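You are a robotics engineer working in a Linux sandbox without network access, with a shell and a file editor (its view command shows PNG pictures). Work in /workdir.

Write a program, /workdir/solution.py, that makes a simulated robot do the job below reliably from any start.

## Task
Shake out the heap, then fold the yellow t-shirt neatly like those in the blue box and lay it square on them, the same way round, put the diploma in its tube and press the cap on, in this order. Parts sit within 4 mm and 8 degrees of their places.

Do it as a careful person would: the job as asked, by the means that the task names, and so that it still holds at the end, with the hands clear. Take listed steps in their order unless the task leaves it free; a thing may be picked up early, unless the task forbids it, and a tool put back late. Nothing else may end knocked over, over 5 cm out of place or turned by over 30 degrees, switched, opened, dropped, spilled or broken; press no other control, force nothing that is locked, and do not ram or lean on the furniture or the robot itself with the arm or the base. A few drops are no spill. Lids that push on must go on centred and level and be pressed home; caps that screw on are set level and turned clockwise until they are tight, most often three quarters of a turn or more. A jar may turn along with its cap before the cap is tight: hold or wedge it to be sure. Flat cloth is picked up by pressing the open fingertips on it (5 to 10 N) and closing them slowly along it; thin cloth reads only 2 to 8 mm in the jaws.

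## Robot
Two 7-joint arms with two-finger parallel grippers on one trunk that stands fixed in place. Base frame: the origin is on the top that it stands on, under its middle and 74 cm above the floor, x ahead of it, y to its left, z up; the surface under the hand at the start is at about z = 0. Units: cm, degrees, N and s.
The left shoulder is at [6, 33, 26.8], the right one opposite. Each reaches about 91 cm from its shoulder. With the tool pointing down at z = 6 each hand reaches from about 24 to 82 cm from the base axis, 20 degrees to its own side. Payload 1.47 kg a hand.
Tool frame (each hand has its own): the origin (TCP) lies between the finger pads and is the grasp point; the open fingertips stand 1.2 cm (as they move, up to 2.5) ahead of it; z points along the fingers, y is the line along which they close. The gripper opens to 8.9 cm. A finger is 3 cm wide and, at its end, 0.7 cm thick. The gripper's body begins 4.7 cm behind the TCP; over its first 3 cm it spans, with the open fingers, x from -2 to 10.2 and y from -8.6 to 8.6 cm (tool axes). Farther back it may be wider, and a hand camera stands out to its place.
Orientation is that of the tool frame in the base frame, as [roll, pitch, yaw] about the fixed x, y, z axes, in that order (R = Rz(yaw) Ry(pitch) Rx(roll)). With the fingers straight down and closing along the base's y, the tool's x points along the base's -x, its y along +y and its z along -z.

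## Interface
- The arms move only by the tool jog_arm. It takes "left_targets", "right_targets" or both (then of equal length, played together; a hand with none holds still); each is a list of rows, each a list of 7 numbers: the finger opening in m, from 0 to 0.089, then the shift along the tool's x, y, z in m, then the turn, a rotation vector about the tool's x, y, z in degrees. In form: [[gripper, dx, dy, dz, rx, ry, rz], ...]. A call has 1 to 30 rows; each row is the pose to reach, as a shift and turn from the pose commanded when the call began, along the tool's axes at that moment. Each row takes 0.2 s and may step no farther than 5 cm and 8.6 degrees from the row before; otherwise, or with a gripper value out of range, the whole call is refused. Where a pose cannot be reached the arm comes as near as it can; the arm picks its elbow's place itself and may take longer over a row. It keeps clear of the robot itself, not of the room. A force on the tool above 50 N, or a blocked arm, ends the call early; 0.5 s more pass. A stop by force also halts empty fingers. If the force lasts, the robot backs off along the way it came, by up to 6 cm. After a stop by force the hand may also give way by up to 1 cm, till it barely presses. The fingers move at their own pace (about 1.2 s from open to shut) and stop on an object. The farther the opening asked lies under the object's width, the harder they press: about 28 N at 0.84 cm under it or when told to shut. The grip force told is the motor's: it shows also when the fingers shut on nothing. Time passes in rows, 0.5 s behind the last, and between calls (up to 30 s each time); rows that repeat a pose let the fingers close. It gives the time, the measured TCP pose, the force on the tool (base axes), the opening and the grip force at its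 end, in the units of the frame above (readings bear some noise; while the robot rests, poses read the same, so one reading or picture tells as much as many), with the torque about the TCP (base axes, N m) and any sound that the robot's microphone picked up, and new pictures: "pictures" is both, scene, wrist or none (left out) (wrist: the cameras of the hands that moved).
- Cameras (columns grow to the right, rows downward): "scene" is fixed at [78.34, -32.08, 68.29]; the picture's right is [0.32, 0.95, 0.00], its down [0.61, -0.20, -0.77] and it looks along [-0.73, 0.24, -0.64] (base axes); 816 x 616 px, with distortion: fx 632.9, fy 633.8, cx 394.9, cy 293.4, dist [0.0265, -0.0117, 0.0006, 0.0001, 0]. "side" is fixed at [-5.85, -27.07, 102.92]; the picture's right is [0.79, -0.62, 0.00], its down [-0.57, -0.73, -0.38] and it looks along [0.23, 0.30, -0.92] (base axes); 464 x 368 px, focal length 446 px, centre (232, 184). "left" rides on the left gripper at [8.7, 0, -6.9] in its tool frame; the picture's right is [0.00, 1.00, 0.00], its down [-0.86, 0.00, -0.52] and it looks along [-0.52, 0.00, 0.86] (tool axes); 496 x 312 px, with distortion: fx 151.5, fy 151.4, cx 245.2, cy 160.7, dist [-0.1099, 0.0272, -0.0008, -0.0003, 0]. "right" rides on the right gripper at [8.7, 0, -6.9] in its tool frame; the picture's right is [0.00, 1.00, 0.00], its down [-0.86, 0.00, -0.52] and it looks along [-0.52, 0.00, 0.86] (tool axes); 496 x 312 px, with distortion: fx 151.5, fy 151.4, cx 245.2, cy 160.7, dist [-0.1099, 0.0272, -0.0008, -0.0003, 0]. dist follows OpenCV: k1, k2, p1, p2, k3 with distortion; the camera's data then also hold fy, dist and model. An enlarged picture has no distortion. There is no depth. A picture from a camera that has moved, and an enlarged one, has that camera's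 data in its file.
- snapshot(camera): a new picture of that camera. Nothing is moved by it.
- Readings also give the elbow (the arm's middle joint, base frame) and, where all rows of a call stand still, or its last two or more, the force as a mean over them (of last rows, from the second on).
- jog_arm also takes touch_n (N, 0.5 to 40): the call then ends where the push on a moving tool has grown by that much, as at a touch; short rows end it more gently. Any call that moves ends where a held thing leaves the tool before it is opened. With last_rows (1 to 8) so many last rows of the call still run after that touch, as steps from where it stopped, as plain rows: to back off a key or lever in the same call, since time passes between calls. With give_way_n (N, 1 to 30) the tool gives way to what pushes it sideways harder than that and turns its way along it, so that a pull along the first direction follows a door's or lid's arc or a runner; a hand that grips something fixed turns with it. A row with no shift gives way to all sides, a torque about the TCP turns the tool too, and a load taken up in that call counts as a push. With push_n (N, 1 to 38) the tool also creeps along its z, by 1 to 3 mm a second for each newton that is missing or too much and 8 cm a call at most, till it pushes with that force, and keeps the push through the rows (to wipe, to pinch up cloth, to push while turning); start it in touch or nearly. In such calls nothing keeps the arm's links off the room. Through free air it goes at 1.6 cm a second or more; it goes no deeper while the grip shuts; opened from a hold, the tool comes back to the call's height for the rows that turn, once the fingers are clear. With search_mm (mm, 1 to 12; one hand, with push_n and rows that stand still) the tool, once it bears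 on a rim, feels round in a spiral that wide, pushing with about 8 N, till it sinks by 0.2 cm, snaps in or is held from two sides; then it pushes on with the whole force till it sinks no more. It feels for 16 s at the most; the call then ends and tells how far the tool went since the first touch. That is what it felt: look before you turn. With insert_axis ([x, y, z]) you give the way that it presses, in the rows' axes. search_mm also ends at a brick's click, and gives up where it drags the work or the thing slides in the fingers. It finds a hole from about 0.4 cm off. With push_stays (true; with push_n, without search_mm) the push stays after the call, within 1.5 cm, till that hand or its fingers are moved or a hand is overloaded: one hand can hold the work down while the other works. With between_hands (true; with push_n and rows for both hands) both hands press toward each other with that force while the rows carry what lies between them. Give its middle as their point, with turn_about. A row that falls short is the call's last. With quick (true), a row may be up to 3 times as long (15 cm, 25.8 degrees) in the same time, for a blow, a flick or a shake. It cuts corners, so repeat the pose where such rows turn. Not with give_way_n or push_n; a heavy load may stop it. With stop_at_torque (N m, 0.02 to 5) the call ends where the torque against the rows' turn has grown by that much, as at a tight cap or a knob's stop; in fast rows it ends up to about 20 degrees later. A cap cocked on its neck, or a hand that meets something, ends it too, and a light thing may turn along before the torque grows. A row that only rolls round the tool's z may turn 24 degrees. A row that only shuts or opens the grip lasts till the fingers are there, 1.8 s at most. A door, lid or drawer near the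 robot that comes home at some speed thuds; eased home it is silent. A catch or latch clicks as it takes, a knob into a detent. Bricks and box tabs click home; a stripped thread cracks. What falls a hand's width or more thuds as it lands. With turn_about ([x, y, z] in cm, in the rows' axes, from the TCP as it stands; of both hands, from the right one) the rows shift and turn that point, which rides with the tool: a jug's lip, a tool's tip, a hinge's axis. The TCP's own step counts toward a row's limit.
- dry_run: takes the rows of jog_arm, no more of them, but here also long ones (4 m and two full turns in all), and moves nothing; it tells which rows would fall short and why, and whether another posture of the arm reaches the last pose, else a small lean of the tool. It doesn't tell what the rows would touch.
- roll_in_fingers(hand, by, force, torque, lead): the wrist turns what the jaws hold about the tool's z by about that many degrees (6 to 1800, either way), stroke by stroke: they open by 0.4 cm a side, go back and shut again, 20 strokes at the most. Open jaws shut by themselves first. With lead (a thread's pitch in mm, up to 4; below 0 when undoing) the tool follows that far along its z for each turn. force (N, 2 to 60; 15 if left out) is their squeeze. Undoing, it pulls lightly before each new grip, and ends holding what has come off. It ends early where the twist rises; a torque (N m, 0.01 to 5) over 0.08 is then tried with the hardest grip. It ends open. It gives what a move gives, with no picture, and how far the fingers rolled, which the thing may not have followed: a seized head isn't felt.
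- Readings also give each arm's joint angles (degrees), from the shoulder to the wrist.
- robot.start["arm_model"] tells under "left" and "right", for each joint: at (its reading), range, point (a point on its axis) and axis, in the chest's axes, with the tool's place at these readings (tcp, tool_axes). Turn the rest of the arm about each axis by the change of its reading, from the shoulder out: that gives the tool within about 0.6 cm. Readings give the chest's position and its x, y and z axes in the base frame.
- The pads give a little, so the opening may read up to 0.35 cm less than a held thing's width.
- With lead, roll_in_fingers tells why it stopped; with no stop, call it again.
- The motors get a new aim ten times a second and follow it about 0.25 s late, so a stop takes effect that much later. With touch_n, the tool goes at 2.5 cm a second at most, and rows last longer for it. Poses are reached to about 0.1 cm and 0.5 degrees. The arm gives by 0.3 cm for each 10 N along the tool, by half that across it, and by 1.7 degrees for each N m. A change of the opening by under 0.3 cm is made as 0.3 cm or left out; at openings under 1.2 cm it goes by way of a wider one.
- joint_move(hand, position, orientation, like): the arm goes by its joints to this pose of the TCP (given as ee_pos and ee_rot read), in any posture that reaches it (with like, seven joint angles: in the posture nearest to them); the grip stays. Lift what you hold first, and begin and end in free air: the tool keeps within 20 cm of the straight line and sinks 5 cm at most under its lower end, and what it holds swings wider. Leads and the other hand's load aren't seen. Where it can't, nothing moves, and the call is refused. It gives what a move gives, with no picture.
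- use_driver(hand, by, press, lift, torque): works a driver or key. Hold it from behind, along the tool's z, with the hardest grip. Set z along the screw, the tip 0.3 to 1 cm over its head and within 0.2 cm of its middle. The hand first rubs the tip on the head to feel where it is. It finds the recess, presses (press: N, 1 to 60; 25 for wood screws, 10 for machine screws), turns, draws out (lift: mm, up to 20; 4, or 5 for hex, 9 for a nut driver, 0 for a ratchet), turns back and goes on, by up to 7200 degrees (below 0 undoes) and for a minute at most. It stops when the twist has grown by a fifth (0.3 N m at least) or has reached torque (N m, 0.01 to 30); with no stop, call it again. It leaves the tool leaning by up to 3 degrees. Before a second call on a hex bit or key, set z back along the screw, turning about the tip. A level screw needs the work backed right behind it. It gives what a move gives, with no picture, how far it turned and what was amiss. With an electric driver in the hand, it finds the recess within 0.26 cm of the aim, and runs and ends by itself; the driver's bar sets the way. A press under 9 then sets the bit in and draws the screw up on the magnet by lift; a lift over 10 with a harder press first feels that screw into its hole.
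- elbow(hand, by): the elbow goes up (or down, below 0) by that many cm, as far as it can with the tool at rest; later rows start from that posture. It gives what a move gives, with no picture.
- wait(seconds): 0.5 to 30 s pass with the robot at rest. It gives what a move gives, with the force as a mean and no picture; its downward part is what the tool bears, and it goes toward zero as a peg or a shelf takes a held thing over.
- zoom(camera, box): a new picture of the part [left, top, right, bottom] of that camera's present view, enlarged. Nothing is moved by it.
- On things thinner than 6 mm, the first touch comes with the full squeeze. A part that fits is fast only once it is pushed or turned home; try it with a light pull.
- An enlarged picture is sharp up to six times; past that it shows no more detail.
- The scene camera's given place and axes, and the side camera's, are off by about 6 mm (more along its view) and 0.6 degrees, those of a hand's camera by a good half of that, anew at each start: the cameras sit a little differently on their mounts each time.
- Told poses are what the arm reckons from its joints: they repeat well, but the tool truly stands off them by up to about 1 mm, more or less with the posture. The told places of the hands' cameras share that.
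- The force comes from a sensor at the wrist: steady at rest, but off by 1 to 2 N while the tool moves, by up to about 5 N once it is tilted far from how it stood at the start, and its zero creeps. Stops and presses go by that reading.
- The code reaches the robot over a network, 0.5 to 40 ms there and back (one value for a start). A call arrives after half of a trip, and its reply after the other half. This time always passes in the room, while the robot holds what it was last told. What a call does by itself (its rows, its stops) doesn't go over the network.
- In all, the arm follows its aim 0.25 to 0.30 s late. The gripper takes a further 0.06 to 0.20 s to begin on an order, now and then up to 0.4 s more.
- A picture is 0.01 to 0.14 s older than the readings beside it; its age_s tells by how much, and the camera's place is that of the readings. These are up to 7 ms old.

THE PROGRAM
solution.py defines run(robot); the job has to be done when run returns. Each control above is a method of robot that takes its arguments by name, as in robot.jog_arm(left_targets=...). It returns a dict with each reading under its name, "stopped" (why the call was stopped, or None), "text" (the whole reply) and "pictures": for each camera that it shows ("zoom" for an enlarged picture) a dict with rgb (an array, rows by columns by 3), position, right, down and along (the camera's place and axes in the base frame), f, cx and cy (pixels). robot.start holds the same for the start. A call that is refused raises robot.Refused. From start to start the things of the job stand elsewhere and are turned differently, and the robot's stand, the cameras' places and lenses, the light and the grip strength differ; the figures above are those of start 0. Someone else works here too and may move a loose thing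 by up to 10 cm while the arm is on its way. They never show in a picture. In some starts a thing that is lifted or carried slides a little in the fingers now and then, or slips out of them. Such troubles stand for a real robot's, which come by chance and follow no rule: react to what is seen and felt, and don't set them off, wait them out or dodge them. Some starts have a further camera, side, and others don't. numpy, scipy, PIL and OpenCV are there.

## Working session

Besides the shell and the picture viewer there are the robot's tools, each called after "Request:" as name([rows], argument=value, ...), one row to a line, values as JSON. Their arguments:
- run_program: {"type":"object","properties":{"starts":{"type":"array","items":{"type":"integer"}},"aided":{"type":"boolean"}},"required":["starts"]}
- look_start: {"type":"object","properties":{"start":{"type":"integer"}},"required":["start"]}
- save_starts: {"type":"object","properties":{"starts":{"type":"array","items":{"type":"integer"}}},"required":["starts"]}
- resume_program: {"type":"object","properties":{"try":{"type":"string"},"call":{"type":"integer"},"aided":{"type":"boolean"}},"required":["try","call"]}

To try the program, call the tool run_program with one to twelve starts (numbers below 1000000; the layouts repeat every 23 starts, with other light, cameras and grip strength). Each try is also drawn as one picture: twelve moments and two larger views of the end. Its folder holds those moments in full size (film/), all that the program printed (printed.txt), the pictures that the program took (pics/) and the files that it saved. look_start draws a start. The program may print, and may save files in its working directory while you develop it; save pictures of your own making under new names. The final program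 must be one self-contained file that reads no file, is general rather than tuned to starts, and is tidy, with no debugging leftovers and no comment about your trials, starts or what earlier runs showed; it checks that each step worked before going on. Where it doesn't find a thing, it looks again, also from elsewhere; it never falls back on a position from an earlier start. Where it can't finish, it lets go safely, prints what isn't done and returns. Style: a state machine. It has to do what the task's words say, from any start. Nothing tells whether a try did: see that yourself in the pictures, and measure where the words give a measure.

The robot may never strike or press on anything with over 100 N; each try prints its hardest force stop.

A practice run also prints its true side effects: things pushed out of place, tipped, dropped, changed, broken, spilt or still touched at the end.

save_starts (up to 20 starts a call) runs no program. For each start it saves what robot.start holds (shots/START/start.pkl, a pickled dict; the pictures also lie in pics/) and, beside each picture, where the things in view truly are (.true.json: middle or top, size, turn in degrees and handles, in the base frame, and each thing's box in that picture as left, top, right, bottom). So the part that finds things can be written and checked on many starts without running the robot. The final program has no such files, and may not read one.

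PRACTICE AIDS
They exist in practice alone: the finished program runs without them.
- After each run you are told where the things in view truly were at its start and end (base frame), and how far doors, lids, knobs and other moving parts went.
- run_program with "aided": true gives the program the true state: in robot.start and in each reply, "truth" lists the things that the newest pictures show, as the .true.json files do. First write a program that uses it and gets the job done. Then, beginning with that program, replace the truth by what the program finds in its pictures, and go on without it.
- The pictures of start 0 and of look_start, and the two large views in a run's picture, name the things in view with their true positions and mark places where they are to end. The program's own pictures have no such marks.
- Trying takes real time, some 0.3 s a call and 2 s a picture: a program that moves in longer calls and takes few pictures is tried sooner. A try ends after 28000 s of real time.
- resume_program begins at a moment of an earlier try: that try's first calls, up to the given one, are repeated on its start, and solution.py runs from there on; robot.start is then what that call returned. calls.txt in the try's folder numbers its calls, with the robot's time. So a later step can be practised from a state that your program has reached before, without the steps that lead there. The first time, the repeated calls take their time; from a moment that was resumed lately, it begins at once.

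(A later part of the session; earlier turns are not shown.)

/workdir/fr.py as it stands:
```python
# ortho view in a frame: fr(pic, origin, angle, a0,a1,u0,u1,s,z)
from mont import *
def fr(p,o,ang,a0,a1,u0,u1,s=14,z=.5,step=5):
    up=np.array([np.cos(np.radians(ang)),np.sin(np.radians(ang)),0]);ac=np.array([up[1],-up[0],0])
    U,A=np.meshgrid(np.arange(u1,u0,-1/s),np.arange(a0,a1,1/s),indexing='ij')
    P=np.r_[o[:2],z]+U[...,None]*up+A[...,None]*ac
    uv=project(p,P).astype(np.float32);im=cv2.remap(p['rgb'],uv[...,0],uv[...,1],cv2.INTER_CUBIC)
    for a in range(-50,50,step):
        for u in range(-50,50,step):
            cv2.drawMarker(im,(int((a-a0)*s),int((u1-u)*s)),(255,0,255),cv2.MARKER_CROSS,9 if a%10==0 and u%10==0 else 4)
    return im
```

```bash
cd /workdir; sed -n 331,640p src/d_job.py; cat src/dev.py src/dev2.py src/x_drop.py src/ids.py
```

```text
            flat, folded = (sides[2:] > HALF_WIDTH - 2.5).all(0), (np.abs(sides - SIDE_FOLD - 1.2) < 3.2).all(0)
            if folded.all() and sides.max() < SIDE_FOLD + 1.9 + 0.6 * (self.folds - 2):
                return self.measure_pile
            if (flat | folded).all() and not (flat.all() and sides[2:].mean() < HALF_WIDTH - 0.9):
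                return self.fold_far_side if flat[0] or sides.max(0).argmax() == 0 else self.fold_near_side
        misfit, self.hem_toward = shirt.hem(self.hem_toward)
        print("   hem", round(self.hem_toward), round(misfit, 2), round(shirt.chart.area(shirt.mask)))  # DEV
        if shirt.lies_open and self.visits["shake_out"]:
            just_spread = abs(wrap(self.hem_toward - self.site.angle)) > 135
            return next(self.remedies) if just_spread or self.misses else self.spread
        return self.spread if shirt.openness > 0.35 and misfit < 1.7 and self.let_go_at else self.shake_out

    def shake_out(self):
        """Lifts a heap by two far ends, or an open shirt by its chest, shakes it and lays its lower half print up."""
        site, shirt = self.site, self.shirt
        if shirt.lies_open:
            half, away = self.hold_up(shirt.chest_grips(self.hem_toward + 180), 38, 32, BOTH_LAYERS)
            front = np.sign(away @ heading(self.hem_toward)) * (-1 if shirt.star is None else 1)
        else:
            pairs = [sorted(grips, key=lambda grip: -grip.spot @ site.up) for grips in shirt.far_grips(self.let_go_at)[:4]]
            half, _ = self.hold_up(pairs, 38 if self.visits["shake_out"] == 1 else 46, 52, ONE_LAYER)
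            front = self.hanging_front()
        print("   front", front, round(2 * half))  # DEV
        way = self.hands.plan([pair(site(0.5 + front * across, -2, z), site.angle, half * taut, play=40, drift=2) for across, z, taut in
                               [(5.5, 38, 0.98), (7, 32, 0.96), (4.8, 25.5, 0.95), (-0.5, 20, 0.92), (-8.5, 9, 0.82)]]
                              for half in (half, 0.85 * half))
        self.hands.move(way[0], pace=2.5)
        self.shake(2)
        self.spy()  # DEV
        self.hands.move(*way[1:], pace=3)
        self.hands.grip(HANDS, 4.0)
        self.hem_toward, self.let_go_at = site.angle - 90 * front, [self.hands.tip(h) for h in HANDS]
        return self.assess

    def draw_out(self):
        """Lets a shirt that has slipped from one hand hang from the other, and lays it out down to its farthest corner."""
        hand, = self.hands.holding()
        line = Frame(self.site(1, -3), self.site.angle + (6 if hand == "left" else 186))
        first, *rest = [{hand: Goal(line(0, up, z), 0, play=60, tilt=tilt * line.up, drift=3),
                         other(hand): Goal(ASIDE[other(hand)], 3, play=60)}
                        for up, z, tilt in [(-5, 42, 5), (-22, 53, 35), (-16, 45, 25), (0, 27, 0), (19, 7, -15), (24, 2, -20)]]
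        self.let_go_at = []
        self.hands.put_back(down_to=25)
        self.hands.move(*self.hands.plan([*route, *rest] for route in self.hands.routes_to(first)), pace=3.5)
        self.hands.grip([hand], 4.0)
        return self.assess

    def spread(self):
        """Lifts the shirt by the corners of its hem and lays it flat, print up."""
        site, shirt = self.site, self.shirt
        face = 1 if shirt.hem_print_up(self.hem_toward) else -1
        pairs = [sorted(shirt.end_grips(self.hem_toward, inset), key=lambda grip: -grip.spot @ heading(site.angle - off))
                 for inset, off in [(1.8, 30), (1.8, -30), (3.5, 30)]]

        def legs(away, half=13.5):
            spin = -90 * face * np.sign(away @ heading(self.hem_toward))
            path = [(0, 45, 0), (8, 46, 0), (22.5, 45, 20), (21, 40.5, 20), (14, 35, 20), (0, 22, 15), (-13, 7, 0), (-19, 1, 0)]
            lay = [pair(site(0, up, z), site.angle + spin * min(i + 1, 3) / 3, half, spin=spin / 3 * (i < 3),
                        play=40, tilt=-tilt * site.up, drift=3 if i < 2 else 1) for i, (up, z, tilt) in enumerate(path)]
            return lay + self.slide_off(lay[-1], dict.fromkeys(HANDS, site.angle + 180), 1.0)

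        half, away = self.hold_up(pairs, 44, 36, HEM_LAYERS, -1.2 * heading(self.hem_toward), later=legs)
        self.shake(1)
        self.lay(self.hands.plan(legs(away, min(half, 14.6) - slack) for slack in (0.4, 1.0)), 2.8)
        self.hem_toward, self.let_go_at, self.folds = site.angle + 180, [], 0
        return self.assess

    def fold_far_side(self):
        return self.fold_side(1, np.median(self.sides[:, 1]))

    def fold_near_side(self):
        return self.fold_side(-1, np.median(self.sides[:, 0]))

    def fold_side(self, side, opposite):
        """Lifts the shirt along a fold line until that side hangs, and lays it back with the side tucked under.

        Once the opposite side is folded, this one is made the narrower the wider that came out."""
        spine, second = self.spine, opposite < HALF_WIDTH - 3
        line = side * (SIDE_FOLD + second * (0.4 - np.clip(opposite - SIDE_FOLD, 0, 1)))
        start, drag = (13.2, 0.3) if second else (15, 1.3)
        outward = spine.angle - side * 90
        spots = {"left": (line - 0.2 * side, -4.7), "right": (line, 2.5 - self.shirt.reach(spine.turned(180), -line))}
        grips = {h: Grip(spine(*spot), spine.angle - 90, play=8) for h, spot in spots.items()}
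        path = [(3, 7, 0), (start, 14.5, 0), (start, 12, 0), (8, 6.3, 10), (3, 3, 20), (-drag, 1.3, 20)]
        legs = [{h: Goal(spine(across - side * back, up + 0.015 * (up + LENGTH / 2), z), 0, play=15, give=30,
                         tilt=tilt * heading(outward), drift=0.7) for h, (across, up) in spots.items()} for back, z, tilt in path]
        legs += self.slide_off(legs[-1], dict.fromkeys(HANDS, outward), 1.5)
        way = self.pinch([grips], lambda _: legs, BOTH_LAYERS)
        self.hands.move(*way[:2], pace=2.2)
        self.check_hold()
        self.lay(way[2:], 1.8)
        self.folds += 1
        return self.assess

    def measure_pile(self):
        """Measures the top shirt in the box; its star lies nearer its fold than its collar."""
        top = self.see_pile(at(GATE, 0) - [28, 0, 0], PILE_TOP)
        self.pile, self.pile_size = top.box(azimuth(top.cells.mean(0) - top.star))
        self.mind_things()
        print("   pile", *np.round([*self.pile.origin[:2], self.pile.angle, *self.pile_size, *self.pile.local(top.star)], 1))  # DEV
        return self.stack

    def stack(self):
        """Lifts the strip by its waist, which halves it, carries it to the box and lays it on the pile."""
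        strip, (width, length) = self.shirt.box(self.spine.angle)
        pile, bite, drag = self.pile, 7.0, 1.5
        waist = Frame(strip(0, length / 2 - WAIST_FOLD), strip.angle)
        half, hang, end = width / 2 - 2.3, WAIST_FOLD - bite / 2, (bite - WAIST_FOLD) / 2 - 0.6
        grips = {h: Grip(waist(s * half, 0, 0.5), waist.angle, bite, tilt=s * tilt * waist.across, play=12, square=True)
                 for h, s, tilt in zip(HANDS, (1, -1), (30, 15))}
        first, last = waist.angle - 90, pile.angle - 90
        path = [(waist(0, 1, 11), first, 30), (waist(0, 2, hang + 5), first, 30),
                (GATE + [12, 4, -4], 0, 45), (GATE + [-6, -1, -4], 0, 60), (GATE + [-18, 0, -4], last / 2, 65)]
        path += [(pile(-0.3, end + back, PILE_TOP + z), last, tilt) for back, z, tilt in [
            (hang + drag, hang + 3, 57), (hang + drag, hang, 54), (hang / 2 + 0.7 * drag, hang / 2 + 0.8, 50), (4, 4.8, 47), (0, 1.3, 44)]]
        legs, before = [], first
        for i, (middle, direction, outward) in enumerate(path):
            leg = pair(middle, direction, half, opening=0, spin=direction - before, play=25, give=20,
                       tilt=-15 * heading(direction), drift=4 * (0 < i < 5))
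            leg["left"].tilt = outward * heading(azimuth(GATE + [8, -1, 0] - leg["left"].tip) if i > 3 else direction)
            leg["left"].poise = 8 if 1 < i < 6 else 0.8
            leg["left"].spin += 15 * (i > 7)
            leg["left"].tip = leg["left"].tip - 1.1 * UP * (0 < i < 8)
            legs.append(leg)
            before = direction
        for leg, tilt in zip(legs[-3:], (15, 30, 40)):
            leg["right"].tilt = leg["right"].tilt - tilt * pile.up
        legs += self.slide_off(legs[-1], {"left": pile.angle - 140, "right": pile.angle + 180}, 3.0, 3.0)
        self.look(LOOKOUT, 27, (90, 60), 15)
        camera_out = {**grips, "left": replace(grips["left"], camera_sides=(-90,))}
        way = self.pinch([camera_out, grips], lambda _: legs, FOLDED_LAYERS)
        self.spy()  # DEV
        for count in (2, 4):
            self.hands.move(*way[:count], pace=2.5)
            self.spy()  # DEV
            self.check_hold()
            legs = legs[count:]
            way = self.hands.revise(legs, way[count:])
        self.lay(way, 1.5)
        return self.check_stack

    def check_stack(self):
        """Compares the outline of the pile, with the shirt on it, with the one from before."""
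        top = self.shirt = self.see_pile(self.pile.origin, PILE_TOP + 1)
        frame, size = top.box(self.pile.angle)
        overhang = top.bulge(self.pile, self.pile_size)[1]
        print("   RESULT", np.round([*self.pile.local(frame.origin), wrap(frame.angle - self.pile.angle), *size, overhang, frame.local(top.collar(frame.angle))[0], *frame.local(top.star)], 1).tolist())  # DEV
        self.spy()  # DEV
        if overhang > PAT_FROM and self.visits["pat_in"] < 3:
            return self.pat_in
        if max(overhang, *abs(size - self.pile_size)) < 2.5 and abs(frame.angle - self.pile.angle) < 8 and frame.local(top.star)[1] < 0:
            self.done.add("shirt")
        return self.check_tube

    def pat_in(self):
        """Pushes the part of the shirt that sticks out farthest back over the pile."""
        edge, overhang = self.shirt.bulge(self.pile, self.pile_size)
        above = {"right": Goal(edge(0, overhang + 2.6, PILE_TOP + 7), 4.0, (edge.angle, edge.angle + 180), play=10, give=15)}
        legs = [{"right": Goal(edge(0, out, PILE_TOP + z), steady=True)}
                for out, z in [(overhang + 2.6, -0.4), (2.0, -0.4), (3.5, -0.4), (3.5, 7)]]
        way = self.hands.plan([*route, *legs] for route in self.hands.routes_to(above, 4))
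        self.hands.move(*way[:-4])
        self.hands.move(*way[-4:-2], pace=1, touch_n=5)
        self.spy()  # DEV
        self.hands.move(*way[-2:], pace=2)
        return self.check_stack

    def check_tube(self):
        """Measures where the tube stands and looks whether the diploma is in it."""
        self.locate(TUBE)
        if min(chart.pale[chart.near(find_round(chart, TUBE), 1.3)].mean() for chart in self.close_ups) < 0.1:
            return self.insert_diploma
        self.found[DIPLOMA] = at(self.found[DIPLOMA], SOCKET_TOP)
        self.mind_things()
        self.done.add("diploma")
        return self.put_cap_on

    def insert_diploma(self):
        """Lifts the diploma by its top end and lowers it into the tube, feeling for the mouth."""
        tube, length = self.found[TUBE], DIPLOMA.top - BOARD_TOP
        below = length - 2.4
        lying = self.visits["insert_diploma"] > 1 and self.find_fallen(find_lying_diploma)
        if lying:
            holds = self.tipping_holds([Frame(end(0, length / 2 - below), end.angle) for end in (lying, lying.turned(180))])
        else:
            holds = [(Goal(self.locate(DIPLOMA) + (below - length) * UP, play=90), {"steady": True})]
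        self.take(DIPLOMA, holds, tube + (below + 2.5) * UP, TUBE.top + 3)
        hand = Frame(tube, self.hands.pose("right")[3] + 90)
        for off in [(0, 0), (0.5, 0), (-0.5, 0), (0, 0.4), (0, -0.4), (1, 0), (-1, 0), (1.5, 0), (-1.5, 0)]:
            mouth = hand(*off, TUBE.top)
            self.hover(mouth + (below + 1.5) * UP)
            if not self.hover(mouth + (below - 2.5) * UP, pace=1, touch_n=3):
                break
            self.hover(mouth + (below + 2.5) * UP)
        else:
            raise Trouble("the diploma does not go into the tube")
        self.hover(tube + 0.4 * UP, pace=1, touch_n=8)
        self.check_grip(DIPLOMA)
        self.hands.grip(["right"], 4.5)
        self.hover(self.hands.tip("right") + 5 * UP)
        return self.check_tube

    def turn_cap(self):
        """Looks for a cap that is not on the tube, and gives it a quarter turn if it lies on its side or its back."""
        cap = self.find_fallen(find_loose_cap)
        if cap is None:
            raise Trouble("the cap is not in sight")
        self.found[CAP] = at(cap.origin, CAP.top)
        on_side = cap.origin[2] > CAP.top
        if not on_side and not self.cap_is_open():
            return self.put_cap_on
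        ways = [self.mouth_toward + wrap(2 * (cap.angle - self.mouth_toward)) / 2 + off for off in (0, 180, 90, -90)[:4 - 2 * on_side]]
        self.take(CAP, self.tipping_holds([Frame(cap.origin + 0.7 * heading(way), way) for way in ways]), at(MIDDLE, 20), 0.3)
        self.mouth_toward = self.hands.pose("right")[3]
        self.hover(at(MIDDLE, 4))
        self.hover(at(MIDDLE, 1.2), pace=0.5, touch_n=3)
        self.hands.grip(["right"], 6.5)
        self.hover(at(MIDDLE, 12))
        return self.turn_cap

    def put_cap_on(self):
        """Sets the cap on the tube's neck, feeling for it if it lands on the rim, and presses it home."""
        tube, cap = self.found[TUBE], self.locate(CAP)
        self.take(CAP, [(Goal(self.low(cap, 0.4), play=90), {"steady": True})], tube + 3 * UP, TUBE.top + 3)
        self.hover(tube + 1.5 * UP)
        self.hover(tube - 2 * UP, pace=0.3, touch_n=3)
        on_rim = self.hands.tip("right")[2] > TUBE.top - 0.25
        snapped = self.press(26, **{"search_mm": 8} if on_rim else {})
        print("   snapped", snapped, on_rim)  # DEV
        self.hands.grip(["right"], 6.5)
        self.hover(self.hands.tip("right") + 6 * UP)
        return self.check_cap if snapped else self.press_cap

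    def press_cap(self):
        """Presses on the top of a cap that was not heard to snap on."""
        if self.cap_height() > CAP_RISE / 2:
            self.press(30)
            self.hands.grip(["right"], 2.2)
        self.hover(self.found[TUBE] + 4 * UP)
        return self.check_cap

    def check_cap(self):
        height = self.cap_height()
        self.hover(self.found[TUBE] + 12 * UP)
        if abs(height - CAP_RISE) > 0.35:
            return self.press_cap if height > CAP_RISE else self.turn_cap
        self.done.add("cap")
        return None

    def let_go(self):
        """Puts back what is held, unless it is cloth on the table, opens the fingers and takes the hands clear."""
        if all(self.hands.tip(h)[0] > 0 and self.hands.tip(h)[2] < 10 and not self.hands.opening[h] for h in HANDS):
            self.hands.trail.clear()
        for step in (self.hands.put_back, self.hands.open_up, lambda: self.look(LOOKOUT, 27, (90, 60), 15),
                     lambda: self.hands.limber_up(REST)):
            try:
                self.hands.rest()
                self.mind_things()
                step()
            except (Trouble, self.robot.Refused) as trouble:
                print("while letting go:", trouble)


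# For each state: how often it may be entered, and the states that follow a trouble and the last allowed visit.
STATES = {
    "survey": (3, "survey", None),
    "assess": (30, "assess", "check_tube"),
    "shake_out": (12, "assess", "check_tube"),
    "draw_out": (6, "assess", "check_tube"),
    "spread": (8, "assess", "check_tube"),
    "fold_far_side": (6, "assess", "check_tube"),
    "fold_near_side": (6, "assess", "check_tube"),
    "measure_pile": (4, "assess", "check_tube"),
    "stack": (4, "assess", "check_tube"),
    "check_stack": (6, "check_stack", "check_tube"),
    "pat_in": (3, "check_stack", "check_tube"),
    "check_tube": (8, "check_tube", None),
    "insert_diploma": (5, "check_tube", None),
    "turn_cap": (9, "turn_cap", None),
    "put_cap_on": (6, "check_cap", None),
    "press_cap": (4, "check_cap", None),
    "check_cap": (8, "check_cap", None),
}
UNDONE = {"shirt": "the t-shirt is not folded neatly on the pile", "diploma": "the diploma is not in its tube",
          "cap": "the cap is not pressed on"}


def run(robot):
    job = Job(robot)
    name = "survey"
    while name:
        most, after_trouble, after_last = STATES[name]
        job.visits[name] += 1
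        if job.visits[name] > most:
            name = after_last
            continue
        _keep(job, name)  # DEV
        try:
            following = getattr(job, name)()
            name = following and following.__name__
        except (Trouble, robot.Refused) as trouble:
            print(f"EXC {name}: {trouble}")
            if name in ("shake_out", "spread", "stack") and job.dangles():
                name = "draw_out"
            else:
                job.let_go()
                name = after_trouble
    for part, words in UNDONE.items():
        if part not in job.done:
            print("Not done:", words)

import time,traceback
_T0=time.time()
_MODEL={'arm_model': {'left': {'at': [34.95, 1.85, 11.2, 85.61, -0.34, 92.53, -133.79], 'range': [[-175.0, 175.0], [-116.0, 118.0], [-175.0, 175.0], [-3.0, 181.0], [-175.0, 175.0], [-95.0, 178.0], [-175.0, 175.0]], 'point': [[6.0, 33.0, 0.0], [6.0, 33.0, 0.0], [6.78, 32.46, 29.29], [10.41, 28.67, 29.12], [33.92, 4.3, 38.4], [33.92, 4.3, 38.4], [39.19, -1.19, 28.71]], 'axis': [[0.0, 0.0, -1.0], [0.5728, 0.8197, 0.0], [-0.0265, 0.0185, -0.9995], [0.721, 0.6929, -0.0063], [-0.6924, 0.7201, -0.045], [0.7208, 0.6931, -0.0003], [-0.0003, 0.0008, 1.0]], 'slides': [False, False, False, False, False, False, False], 'tcp': [39.2, -1.2, 13.73], 'tool_axes': [[-1.0, -0.0015, -0.0003], [-0.0015, 1.0, -0.0008], [0.0003, -0.0008, -1.0]]}, 'right': {'at': [67.57, -58.76, -34.83, 127.6, -30.16, 103.83, -140.16], 'range': [[-175.0, 175.0], [-116.0, 118.0], [-175.0, 175.0], [-3.0, 181.0], [-175.0, 175.0], [-95.0, 178.0], [-175.0, 175.0]], 'point': [[6.0, -33.0, 0.0], [6.0, -33.0, 0.0], [-3.56, -56.16, 15.2], [0.07, -55.23, 18.88], [26.88, -37.97, 33.6], [26.88, -37.97, 33.6], [32.72, -33.1, 23.9]], 'axis': [[0.0, 0.0, 1.0], [-0.9244, 0.3815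, 0.0], [-0.3262, -0.7903, 0.5186], [-0.6458, 0.587, 0.4883], [0.746, 0.6214, 0.2396], [-0.6401, 0.7683, 0.0007], [0.0001, 0.0009, -1.0]], 'slides': [False, False, False, False, False, False, False], 'tcp': [32.72, -33.09, 8.92], 'tool_axes': [[-1.0, 0.0006, -0.0001], [0.0006, 1.0, 0.0009], [0.0001, 0.0009, -1.0]]}}, 'chest position': [-0.01, 0.08, 26.81], 'chest axes': [[1.0, 0.0001, 0.0], [-0.0001, 1.0, 0.0], [0.0, 0.0, 1.0]]}
def _note(s,hands):
    l=s.last
    def one(h):
        p=s.pose(h)
        return f"{h[0]}:{np.round(p[:3],1).tolist()} {np.round(p[3:6]).astype(int).tolist()} F{l[h+'_force']} w{l[h+'_width']:.2f}".replace(', ',',')+(f' MISS{norm(hands[h][:3]-p[:3]):.1f}' if isinstance(hands,dict) and not l['stopped'] and norm(hands[h][:3]-p[:3])>.7 else '')
    f=[x.name for x in traceback.extract_stack()[:-1] if x.name not in('play','move','go','grip','repose','follow','hover','<genexpr>')][-1]
    print(f"[{l['clock']:.1f}|{time.time()-_T0:.0f}] {f}",*[one(h) for h in hands],getattr(s,'info',''),(l['stopped'] or '').replace('the force on the tool changed by as much as was asked','touch').split(';')[0][:120],l.get('extra',''),'Q',*[str(np.round(l[h+'_joint angles']).astype(int).tolist()).replace(' ','') for h in hands]);s.info=''
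Hands.note=_note
_init=Hands.__init__
def _init2(s,robot):
    if 'arm_model' not in robot.start:
        print('resumed',list(robot.start));st=dict(_MODEL);st.update(robot.start if 'left_ee_pos' in robot.start else robot.wait(seconds=.5));robot.start=st
    _init(s,robot)
    for h in HANDS:
        if s.last[h+'_grasp_force']>3 or s.opening[h]<1.2: s.opening[h]=0.0
Hands.__init__=_init2
def truth(robot,cam):
    r=robot.snapshot(camera=cam)
    for t in r.get('truth',[]):
        if t['name']=='yellow t-shirt': print('   truth',{k:v for k,v in t.items() if k not in('name','box')})
    return r
def why(arm,q,w,things):
    b=arm.balls(q[None],w)[0];m=b[4:];r=RADII[4:];o=np.maximum(KEEP_OUT[:,0]-m[:,None],m[:,None]-KEEP_OUT[:,1])
    k=np.linalg.norm(np.maximum(o,0),axis=-1)-r[:,None]
    d={'post':gaps(m,r,POST[:,:3],POST[:,3]),'things':gaps(m,r,things[:,:3],things[:,3]) if len(things) else 9,'keep%d'%k.min(0).argmin():k.min(),'table':(m[:-2,2]-r[:-2]).min()+1.5,'self':gaps(b[WRIST],RADII[WRIST],b[ROOT],RADII[ROOT]),'lim':arm.spare(q[None])[0]/6}
    return ','.join(f'{n}={v:.1f}' for n,v in d.items() if v<2)
VAR={'slip':[0]}
ORDER=[]
_K=[0]
def V(n): return VAR[n][_K[0]%len(VAR[n])]
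_N=[0]
def _show(s):
    g=s.shirt;c=g.chart;k=1.5;o=np.ascontiguousarray(cv2.resize(np.clip(c.rgb*170,0,255).astype(np.uint8)*c.seen[...,None],None,fx=k,fy=k))
    px=lambda P:np.round(c.index(P)[...,::-1]*k).astype(np.int32)
    f,L=g.spine(s.site.angle)
    if f:
        for a in(-SIDE_FOLD,0,SIDE_FOLD): cv2.polylines(o,[px(f(np.array([a,a]),np.array([0,-L])))],False,(0,0,255),1)
        print('   SHOW',np.round([*s.site.local(f.origin),f.angle,L,*f.local(g.star)],1).tolist(),*['%.1f/%.1f'%tuple(g.sides(f,-d)) for d in(7,14,21,28,L-5)])
    o=np.ascontiguousarray(o[::-1,::-1,::-1]);_N[0]+=1
    m=int(7*c.scale*k);cv2.imwrite(f'dbg_{_N[0]:02d}.png',o[m:-m,m:-m])
Job.show=_show
def _spy(s):
    s.robot.snapshot(camera='scene');s.robot.snapshot(camera='right')
Job.spy=_spy
_S={'state':None,'n':None,'done':False}
LIMIT=300
def _keep(job,name):
    print('STATE',name);_S.update(state=name,n=None)
    if name in('shake_out','spread') and job.hands.last['clock']>LIMIT: raise RuntimeError('DEV time limit')
_pinch=Job.pinch
def pinch(s,*a,**k):
    r=_pinch(s,*a,**k);_S['n']=0;return r
Job.pinch=pinch
_play=Hands.play
def play(s,tracks,**o):
    try: r=_play(s,tracks,**o)
    except Trouble: s.robot.snapshot(camera='scene');raise
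    v=V('slip')
    if v and not _S['done'] and _S['state']==v[0] and _S['n'] is not None and any(map(len,tracks.values())):
        if _S['n']==v[2]:
            _S['done']=True;s.grip([v[1]],4.0);s.grip([v[1]],0,after=1);raise Trouble('FORCED slip')
        _S['n']+=1
    return r
Hands.play=play
_run=run
def run(robot):
    k=which(robot);_K[0]=ORDER.index(k) if k in ORDER else 0
    print('VAR',k,{n:V(n) for n in VAR})
    try: _run(robot)
    except Exception as e:
        print('EXC',repr(e),[(x.name,x.lineno) for x in traceback.extract_tb(e.__traceback__)][2:]);_print(repr(e)[:150])
def _drop(s,thing,spot,to,share):
    s.mind_things(thing)
    above = {"right": Goal(spot + 4 * UP, thing.width + 1.8, play=90, give=0)}
    top=at(spot,to[2]);end=spot+(top-spot)*share if share<1 else top+(to-top)*(share-1)
    legs = [{"right": Goal(place, opening, steady=True)} for place, opening in [(spot, None), (at(spot,end[2]), thing.width - thing.squeeze), (end, None)]]
    way = s.hands.plan([*route, *legs] for route in s.hands.routes_to(above, 4))
    s.hands.move(*way[:-2]);s.hands.grip(["right"], thing.width - thing.squeeze, after=2)
    s.hands.move(*way[-2:], pace=2.5);s.hands.grip(["right"], thing.width+.5)
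    raise Trouble('FORCED drop')
_T={}
def _truth(s,name):
    for cam in('right','scene'):
        for t in s.robot.snapshot(camera=cam).get('truth',[]):
            if name in t['name']: print('   truth',t['name'],t['centre'],t['yaw'],t['tilt']);return t
_ins,_put,_ff=Job.insert_diploma,Job.put_cap_on,Job.find_fallen
def insert_diploma(s):
    _T.setdefault('t',s.hands.last['clock']);n=s.visits['insert_diploma']
    if n==1: _drop(s,DIPLOMA,s.locate(DIPLOMA)-2.4*UP,s.found[TUBE]+14.9*UP,[1.2,1.4,.8,1,1.15,1.3,1.45,1.6,1.75,1.35,1.08,1.5][_K[0]])
    if n>2: s.found[DIPLOMA]=at(s.found[DIPLOMA],SOCKET_TOP);return s.put_cap_on
    return _ins(s)
def put_cap_on(s):
    _T.setdefault('c',s.hands.last['clock'])
    if s.visits['put_cap_on']>1: _truth(s,'cap');raise RuntimeError('end')
    if _K[0]%3==0: return s.turn_cap
    _drop(s,CAP,at(s.locate(CAP),1.0),s.found[TUBE]+3*UP,[0,.5,.7,0,1.1,1.25,0,.4,1.5,0,1,.85][_K[0]])
def find_fallen(s,finder):
    f=_ff(s,finder);print('   fallen',f and np.round([*f.origin,f.angle],1).tolist());t=_truth(s,'cap' if finder is find_loose_cap else 'rolled')
    if not f and finder is find_loose_cap: raise RuntimeError('end')
    if not f and not(t and t['tilt']<20): raise Trouble('FORCED no diploma')
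    return f
def cap_is_open(s):
    try: s.locate(CAP)
    except Trouble as e: print('   ',e)
    t=_truth(s,'cap')
    return bool(t and t['tilt']>120) or (_K[0]%3==0 and s.visits['turn_cap'] in(1,3))
Job.insert_diploma,Job.put_cap_on,Job.find_fallen,Job.cap_is_open=insert_diploma,put_cap_on,find_fallen,cap_is_open
_keep0=_keep
def _keep(job,name):
    _keep0(job,name);c=job.hands.last['clock']
    if c>_T.get('t',1e9)+330 or c>_T.get('c',1e9)+170 or time.time()-_T0>3700: raise RuntimeError('DEV end')
ORDER[:]=[20,21,22,23,25,26,32,33,35,37,38,39]
IDS={(78.3, -32.1): 0, (79.7, -27.4): 1, (128.7, -49.6): 2, (-55.2, -55.2): 3, (92.0, 44.0): 4, (72.3, 17.7): 5, (80.8, -35.8): 6, (75.9, 27.2): 7, (96.3, 46.3): 8, (91.3, -15.3): 9, (-47.8, -64.4): 10, (-53.0, -30.1): 11, (83.8, -27.0): 12, (87.3, 18.8): 13, (-16.3, -57.4): 14, (81.9, -14.4): 15, (74.3, -39.6): 16, (-46.8, -31.3): 17, (-37.7, -47.1): 18, (78.1, 13.7): 19, (-43.8, -35.8): 20, (-59.7, -29.5): 21, (81.2, 48.4): 22, (103.7, 33.2): 23, (81.3, -32.2): 24, (73.9, -18.0): 25, (104.0, -41.8): 26, (-58.4, -52.6): 27, (85.8, -28.2): 28, (83.2, -28.6): 29, (69.8, 15.9): 30, (127.2, -55.7): 31, (-54.0, -48.7): 32, (91.4, 47.7): 33, (94.7, -42.2): 34, (75.9, 28.4): 35, (63.4, 37.5): 36, (-40.1, -36.4): 37, (81.1, -29.4): 38, (94.1, 56.4): 39}
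def which(robot): return None if 'scene' not in robot.start.get('pictures',{}) else IDS.get(tuple(np.round(robot.start['pictures']['scene']['position'][:2],1).tolist()))

_log=open('log.txt','w')
_print=print
def print(*a,**k): _print(*a,file=_log,flush=True)
```

```bash
cd /workdir; python ov.py 024; grep -E "RESULT" runs/024_start{25,26,39}/log.txt; for s in 20 22 23 25; do echo == $s; grep -E "EXC|fallen|truth|STATE (ins|turn|put|check_cap|press)|located" runs/024_start$s/log.txt | cut -c1-170; done
```

```text
024_start20    L  0.9  1.1 -0.0 R -0.2 -0.1 -0.4 ends  0.0  1.2 ang  1.0 dsize -0.1  0.8 out 0.9 collar  1.0 star  0.7 -0.6
024_start21 -
024_start22    L  0.5  0.3 -0.1 R  0.6  0.4 -0.4 ends  0.4  1.0 ang  0.0 dsize -0.1  0.9 out 0.7 collar -0.6 star -0.2 -0.3
024_start23    L  0.7  0.7  0.3 R  0.8  0.8  0.4 ends  0.7  1.1 ang  1.2 dsize  0.7  1.3 out 0.6 collar -0.3 star -0.5 -0.4
024_start25    L  1.6  1.5  0.3 R  0.0  0.1 -0.0 ends  0.4  1.9 ang  3.7 dsize  0.6  1.3 out 0.7 collar  1.1 star  0.9 -1.2
024_start26    L  2.2  2.7  1.5 R  0.7  0.1 -0.5 ends  0.7  1.7 ang -2.2 dsize  1.0  1.8 out 1.6 collar  2.1 star  1.3 -0.3
024_start32    L  1.0  1.0  1.2 R  0.2 -0.0 -0.3 ends  0.8  0.9 ang -1.7 dsize  0.5  1.1 out 0.5 collar  0.7 star -0.4 -0.1
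024_start33 -
024_start35    L  0.2  0.2 -0.3 R  0.6  0.6 -0.4 ends  0.7  0.9 ang -1.3 dsize -0.3  1.1 out 0.6 collar  0.6 star  0.9  0.2
024_start37    L  0.5  0.5 -0.0 R  0.9  0.9  0.5 ends  0.6  1.0 ang  0.6 dsize  0.5  1.1 out 0.4 collar  0.6 star  1.2 -0.3
024_start38    L  0.6  0.4 -0.4 R  0.5  0.6  0.3 ends  0.7  1.0 ang  0.5 dsize -0.0  1.1 out 0.7 collar  0.2 star  0.6 -0.3
024_start39    L  0.7  0.4  0.6 R  0.9  0.6 -0.2 ends  1.3  0.5 ang -1.9 dsize  0.4  1.3 out 0.7 collar -1.7 star -1.7  0.4
median [0.7, 0.6, 0.1, 0.6, 0.5, -0.3, 0.7, 1.0, 0.3, 0.5, 1.1, 0.7, 0.6, 0.7, -0.3]
runs/024_start25/log.txt:   RESULT [-0.4, -0.8, 3.8, 18.1, 23.0, 2.0, 1.4, 0.9, -3.6]
runs/024_start25/log.txt:   RESULT [-0.4, -0.8, 3.7, 18.1, 22.9, 1.8, 1.3, 0.8, -3.6]
runs/024_start25/log.txt:   RESULT [-0.4, -0.8, 3.6, 18.1, 22.9, 1.8, 1.1, 0.8, -3.6]
runs/024_start25/log.txt:   RESULT [-0.4, -0.8, 3.7, 18.1, 22.9, 1.8, 1.3, 0.8, -3.7]
runs/024_start26/log.txt:   RESULT [-0.6, -0.1, -3.6, 18.3, 22.6, 3.1, 2.1, 2.1, -2.7]
runs/024_start26/log.txt:   RESULT [-0.1, -0.3, -4.2, 17.9, 22.6, 2.0, 2.2, 1.9, -2.7]
runs/024_start26/log.txt:   RESULT [0.0, -0.3, -5.0, 17.9, 22.6, 1.9, 1.9, 1.9, -2.7]
runs/024_start26/log.txt:   RESULT [-0.7, -0.7, -2.2, 17.9, 22.6, 2.6, 2.1, 1.9, -2.7]
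runs/024_start39/log.txt:   RESULT [-0.2, 0.4, -2.1, 17.1, 22.1, 1.6, -1.6, -1.6, -3.2]
runs/024_start39/log.txt:   RESULT [-0.2, 0.4, -2.1, 17.1, 21.9, 1.4, -1.6, -1.6, -3.1]
runs/024_start39/log.txt:   RESULT [-0.3, 0.3, -2.1, 17.1, 22.0, 1.4, -1.6, -1.6, -3.1]
runs/024_start39/log.txt:   RESULT [-0.2, 0.3, -1.9, 17.1, 21.9, 1.3, -1.7, -1.7, -3.1]
== 20
   located tube [40.67, -10.15, 16.3] [41.21, -9.98, 16.3]
STATE insert_diploma
   located diploma [41.33, -18.44, 15.4] [40.58, -18.6, 15.4]
EXC insert_diploma: FORCED drop
   located tube [41.27, -10.02, 16.3] [40.65, -10.15, 16.3]
STATE insert_diploma
   fallen None
   truth rolled diploma [40.9, -16.8, 11.0] 0.0 0
   located diploma [38.96, -17.27, 15.4] [42.71, -15.52, 15.4]
   located diploma None [42.5, -16.1, 15.4]
   located diploma [38.79, -17.65, 15.4] None
EXC insert_diploma: the diploma cannot be made out
   located tube [41.25, -10.0, 16.3] [40.67, -10.13, 16.3]
STATE insert_diploma
STATE put_cap_on
STATE turn_cap
   fallen [41.1, -26.6, 2.5, 90.0]
   truth gold tube cap [41.0, -26.9, 1.6] 0.0 0
   located cap [41.13, -26.67, 2.5] [40.71, -27.33, 2.5]
   truth gold tube cap [41.0, -26.9, 1.6] 0.0 0
STATE turn_cap
   fallen [27.6, -0.2, 4.4, 180.0]
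   truth gold tube cap [27.4, -0.3, 2.1] -90.0 90
STATE turn_cap
   fallen [26.3, 0.2, 2.5, 135.0]
   truth gold tube cap [26.2, 0.0, 1.0] -165.0 180
   located cap None None
   located cap None None
   located cap None None
   truth gold tube cap [26.2, 0.0, 1.0] -165.0 180
EXC turn_cap: no clear way for the arms
STATE turn_cap
   fallen [26.3, 0.2, 2.5, 45.0]
   truth gold tube cap [26.2, 0.0, 1.0] -165.0 180
   located cap None None
   located cap None None
   located cap None None
   truth gold tube cap [26.2, 0.0, 1.0] -165.0 180
STATE turn_cap
EXC RuntimeError('DEV end') [('_keep', 1708)]
== 22
   located tube [41.1, -9.89, 16.3] [40.8, -9.93, 16.3]
STATE insert_diploma
   located diploma [40.97, -18.39, 15.4] [41.18, -18.34, 15.4]
EXC insert_diploma: FORCED drop
   located tube [40.87, -9.95, 16.3] [41.16, -9.86, 16.3]
STATE insert_diploma
   fallen None
   truth rolled diploma [41.0, -18.4, 8.0] 1.0 0
   located diploma [40.99, -18.41, 15.4] [41.16, -18.36, 15.4]
   located tube [41.14, -9.95, 16.3] [40.93, -9.78, 16.3]
STATE put_cap_on
   located cap [41.01, -26.84, 2.5] [41.14, -26.84, 2.5]
EXC put_cap_on: FORCED drop
STATE check_cap
STATE turn_cap
   fallen [41.2, -27.0, 2.5, 180.0]
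   truth gold tube cap [41.1, -27.0, 1.6] 5.0 0
   located cap [41.18, -27.03, 2.5] [41.18, -26.95, 2.5]
   truth gold tube cap [41.1, -27.0, 1.6] 5.0 0
STATE put_cap_on
   truth gold tube cap [41.1, -27.0, 1.6] 5.0 0
EXC RuntimeError('end') [('put_cap_on', 1691)]
== 23
   located tube [41.29, -10.29, 16.3] [40.75, -9.49, 16.3]
STATE insert_diploma
   located diploma [40.79, -17.91, 15.4] [41.25, -18.7, 15.4]
EXC insert_diploma: FORCED drop
   located tube [40.64, -10.06, 16.3] [41.44, -9.56, 16.3]
STATE insert_diploma
   fallen None
   truth rolled diploma [41.0, -18.4, 8.0] -9.0 0
   located diploma [40.6, -18.18, 15.4] [41.44, -18.47, 15.4]
   located tube [41.42, -9.68, 16.3] [40.67, -9.97, 16.3]
STATE put_cap_on
STATE turn_cap
   fallen [40.9, -26.7, 2.5, 90.0]
   truth gold tube cap [41.0, -26.9, 1.6] 0.0 0
   located cap [40.64, -26.66, 2.5] [41.31, -26.99, 2.5]
   truth gold tube cap [41.0, -26.9, 1.6] 0.0 0
STATE turn_cap
   fallen [26.6, -0.5, 4.4, 90.0]
   truth gold tube cap [27.0, -0.6, 2.2] 0.0 86
STATE turn_cap
   fallen [25.3, 0.3, 2.5, 180.0]
   truth gold tube cap [25.6, 0.0, 1.0] 82.0 180
   located cap None None
   located cap None None
   located cap None None
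   truth gold tube cap [25.6, 0.0, 1.0] 82.0 180
STATE turn_cap
EXC RuntimeError('DEV end') [('_keep', 1708)]
== 25
   located tube [40.96, -10.73, 16.3] [41.05, -9.65, 16.3]
STATE insert_diploma
   located diploma [41.05, -18.02, 15.4] [40.8, -19.1, 15.4]
EXC insert_diploma: FORCED drop
   located tube [41.05, -9.56, 16.3] [40.67, -10.56, 16.3]
STATE insert_diploma
   fallen [41.6, -26.2, 1.5, 97.0]
   truth rolled diploma [41.7, -26.6, 4.1] 6.0 98
   located tube [40.36, -9.85, 16.3] [41.48, -10.15, 16.3]
STATE insert_diploma
STATE put_cap_on
   located cap [41.38, -27.31, 2.5] [40.38, -26.81, 2.5]
EXC put_cap_on: FORCED drop
STATE check_cap
STATE turn_cap
   fallen [40.9, -24.7, 2.5, 45.0]
   truth gold tube cap [41.1, -25.2, 1.6] 1.0 0
   located cap [40.72, -24.8, 2.5] [41.14, -25.93, 2.5]
   truth gold tube cap [41.1, -25.2, 1.6] 1.0 0
STATE put_cap_on
   truth gold tube cap [41.1, -25.2, 1.6] 1.0 0
EXC RuntimeError('end') [('put_cap_on', 1691)]
```

View /workdir/v/a.png

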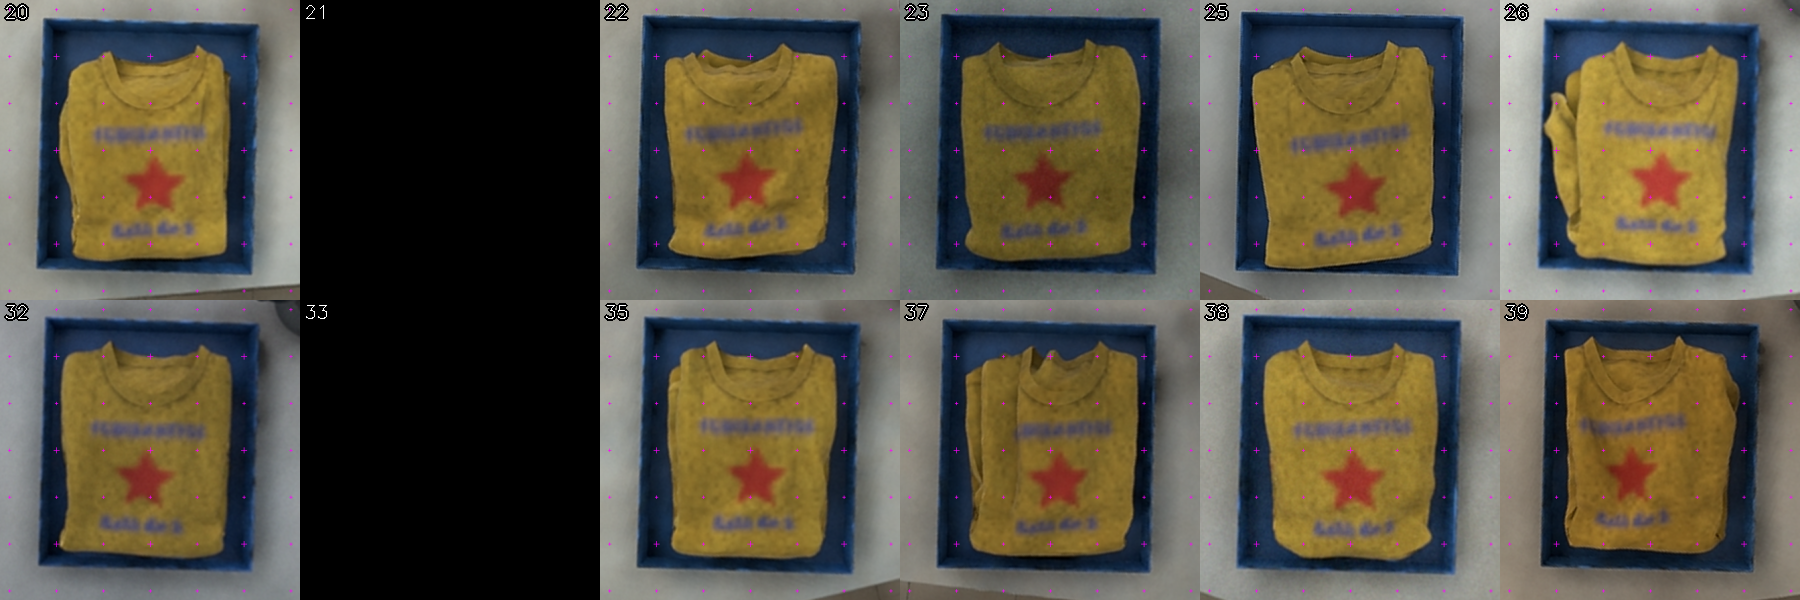

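```bash
cd /workdir; cat res.py | head -30; N=10 W=300 python res.py 024 21; sed 's/ Q .*//' runs/024_start21/log.txt | grep -E "STATE|hem|front|SHOW|EXC|pinch|refus" | cut -c1-220
```

```text
# res.py run starts... : per start the last debug charts and the last view of the pile in the pile's frame
import sys,glob,os,re,json
from mont import *
from fr import fr
def pilepic(d,first=False,s=10):
    L=open(d+'/log.txt').read();m=re.search(r'   pile (.*)',L)
    if not m: return np.zeros((9,9,3),np.uint8)
    m=m[1].split();o=np.array([float(m[0]),float(m[1]),0]);a=float(m[2])
    z=[f for f in sorted(glob.glob(d+'/pics/*_zoom.png')) if json.load(open(f[:-4]+'.json'))['position'][0]<-8]
    return fr(loadpic(z[0 if first else -1]),o,a,-16,16,-16,16,s,6)
if __name__=='__main__':
  run=sys.argv[1];ims=[];lab=[];N=int(os.environ.get('N',3));W=int(os.environ.get('W',220))
  for k in sys.argv[2:]:
    d=f'runs/{run}_start{k}';fs=sorted(glob.glob(d+'/dbg*'))
    fs=fs[len(fs)-N:] if N<=len(fs) else fs
    for f in fs: ims.append(cv2.imread(f)[...,::-1]);lab.append(k+' '+f[-6:-4])
    if N<9:
      for _ in range(N-len(fs)): ims.append(np.zeros((9,9,3),np.uint8));lab.append('')
    ims.append(pilepic(d,s=14));lab.append(k)
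  save('v/a.png',mont([cv2.resize(i,(W,W),interpolation=cv2.INTER_AREA) for i in ims],1800//W,1,lab))
STATE survey
STATE assess
   hem 29 2.41 305
STATE shake_out
[21.9|78] pinch l:[11.9,-3.7,1.0] [2,16,1] F[0.1,-0.3,0.3] w4.00 r:[22.8,-21.0,1.0] [30,14,8] F[0.6,-0.4,0.4] w3.97 <0 2.5>  
[30.5|339] pinch l:[11.9,-4.0,0.7] [2,16,1] F[0.8,-1.3,8.2] w0.45 r:[22.8,-20.9,0.8] [30,14,8] F[-1.5,1.0,8.7] w0.45   
   front -1.0 40
STATE assess
   hem -176 1.08 624
STATE spread
[62.0|781] pinch l:[18.9,7.3,0.6] [-92,0,3] F[0.2,-0.3,0.0] w3.39 r:[20.2,-19.5,1.1] [88,2,16] F[0.4,0.7,-0.3] w3.39 <0 2.1>  
[70.3|893] pinch l:[19.1,7.1,0.3] [-92,0,4] F[-0.2,0.0,10.4] w0.29 r:[20.4,-19.5,0.6] [88,1,15] F[2.1,-0.1,8.2] w0.45   
STATE assess
   hem -87 0.58 1427
STATE shake_out
[122.0|1248] pinch l:[7.2,8.0,1.2] [8,20,4] F[0.4,-0.8,0.6] w4.00 r:[35.4,9.3,0.6] [3,0,0] F[0.2,0.2,-0.1] w3.97 <0 2.2>  
[134.9|1514] pinch l:[7.1,7.7,0.8] [8,20,4] F[1.8,1.6,10.2] w0.35 r:[35.6,9.5,0.3] [3,0,0] F[-0.2,0.1,8.1] w0.45   
   front 1.0 31
STATE assess
   hem 5 1.2 835
STATE spread
[162.8|1944] pinch l:[28.0,10.9,0.7] [-86,0,0] F[0.1,0.0,0.7] w3.44 r:[30.0,-17.7,0.8] [94,-2,2] F[0.0,0.2,0.5] w3.39 <0 2.3>  
[167.1|2053] pinch l:[28.2,10.8,0.5] [-86,0,0] F[-1.0,0.1,9.2] w0.40 r:[30.2,-17.6,0.5] [94,-2,2] F[-1.0,-1.5,9.3] w0.35   
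STATE assess
   hem -88 0.61 1246
STATE spread
[205.8|2461] pinch l:[33.3,-22.6,10.5] [-178,-17,-3] F[0.3,0.0,0.1] w3.39 r:[8.8,-22.8,11.4] [9,-3,37] F[1.5,1.5,-0.9] w3.39 <0 2.1>  
[207.3|2464] pinch r:[8.8,-22.8,11.5] [9,-3,37] F[1.3,1.5,-1.0] w3.44   
[209.0|2481] pinch l:[33.0,-22.5,1.1] [-179,-15,-1] F[0.3,0.3,0.0] w3.39 r:[8.8,-22.8,2.2] [-10,-30,27] F[0.6,2.0,-0.9] w3.39   
[219.0|2725] pinch l:[33.2,-22.7,0.8] [-179,-16,0] F[-0.4,1.8,8.4] w0.51 r:[9.3,-23.2,1.3] [-9,-30,26] F[-0.6,1.4,11.9] w0.24 MISS1.1   
[221.2|2774] pinch l:[33.0,-22.3,1.3] [-179,-15,-1] F[0.3,0.1,-0.4] w3.44 r:[9.0,-23.1,2.6] [-10,-30,27] F[0.6,2.1,-1.0] w3.44   
[230.7|3093] pinch l:[33.2,-21.4,0.8] [-179,-15,0] F[-0.5,1.4,8.1] w0.45 r:[9.7,-22.4,1.0] [-9,-30,27] F[-0.3,0.0,10.3] w0.29 MISS1.7   
EXC spread: stopped in row 3 (right hand): the held thing left the tool; the commanded pose is now the measured one
STATE assess
   SHOW [-1.2, 14.3, 99.9, 38.9, -0.0, -14.6] 18.2/18.0 21.2/19.4 15.7/15.6 14.9/15.3 15.1/15.0
STATE fold_far_side
[256.1|3263] pinch l:[29.4,10.1,11.6] [-76,0,0] F[0.5,0.2,-0.1] w4.00 r:[30.9,-20.8,13.3] [-65,-5,-14] F[-0.4,-0.4,0.2] w3.97 <0 1.9>  
[257.6|3268] pinch l:[28.1,8.8,0.6] [-80,0,-1] F[0.7,0.0,0.2] w4.00 r:[31.6,-21.8,1.1] [-81,2,-18] F[-0.2,-0.9,0.7] w3.97   
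[265.8|3367] pinch l:[28.2,8.7,0.3] [-80,0,0] F[0.0,0.2,9.6] w0.45 r:[31.6,-21.6,0.8] [-81,2,-19] F[-1.2,-1.2,6.9] w0.48   
STATE assess
   hem -239 1.61 907
STATE shake_out
[292.3|3517] pinch l:[27.7,11.5,0.6] [11,0,0] F[0.5,0.4,0.9] w4.00 r:[17.8,-26.4,1.4] [-38,29,-22] F[0.5,-1.9,0.8] w4.00 <0 2.3>  
[296.7|3571] pinch l:[27.9,11.3,0.5] [10,-1,0] F[0.2,-1.4,7.8] w0.35 r:[17.7,-26.1,1.2] [-37,28,-22] F[1.9,-0.6,7.7] w0.35   
   front -1.0 40
STATE assess
EXC RuntimeError('DEV end') [('_keep', 1708)]
```

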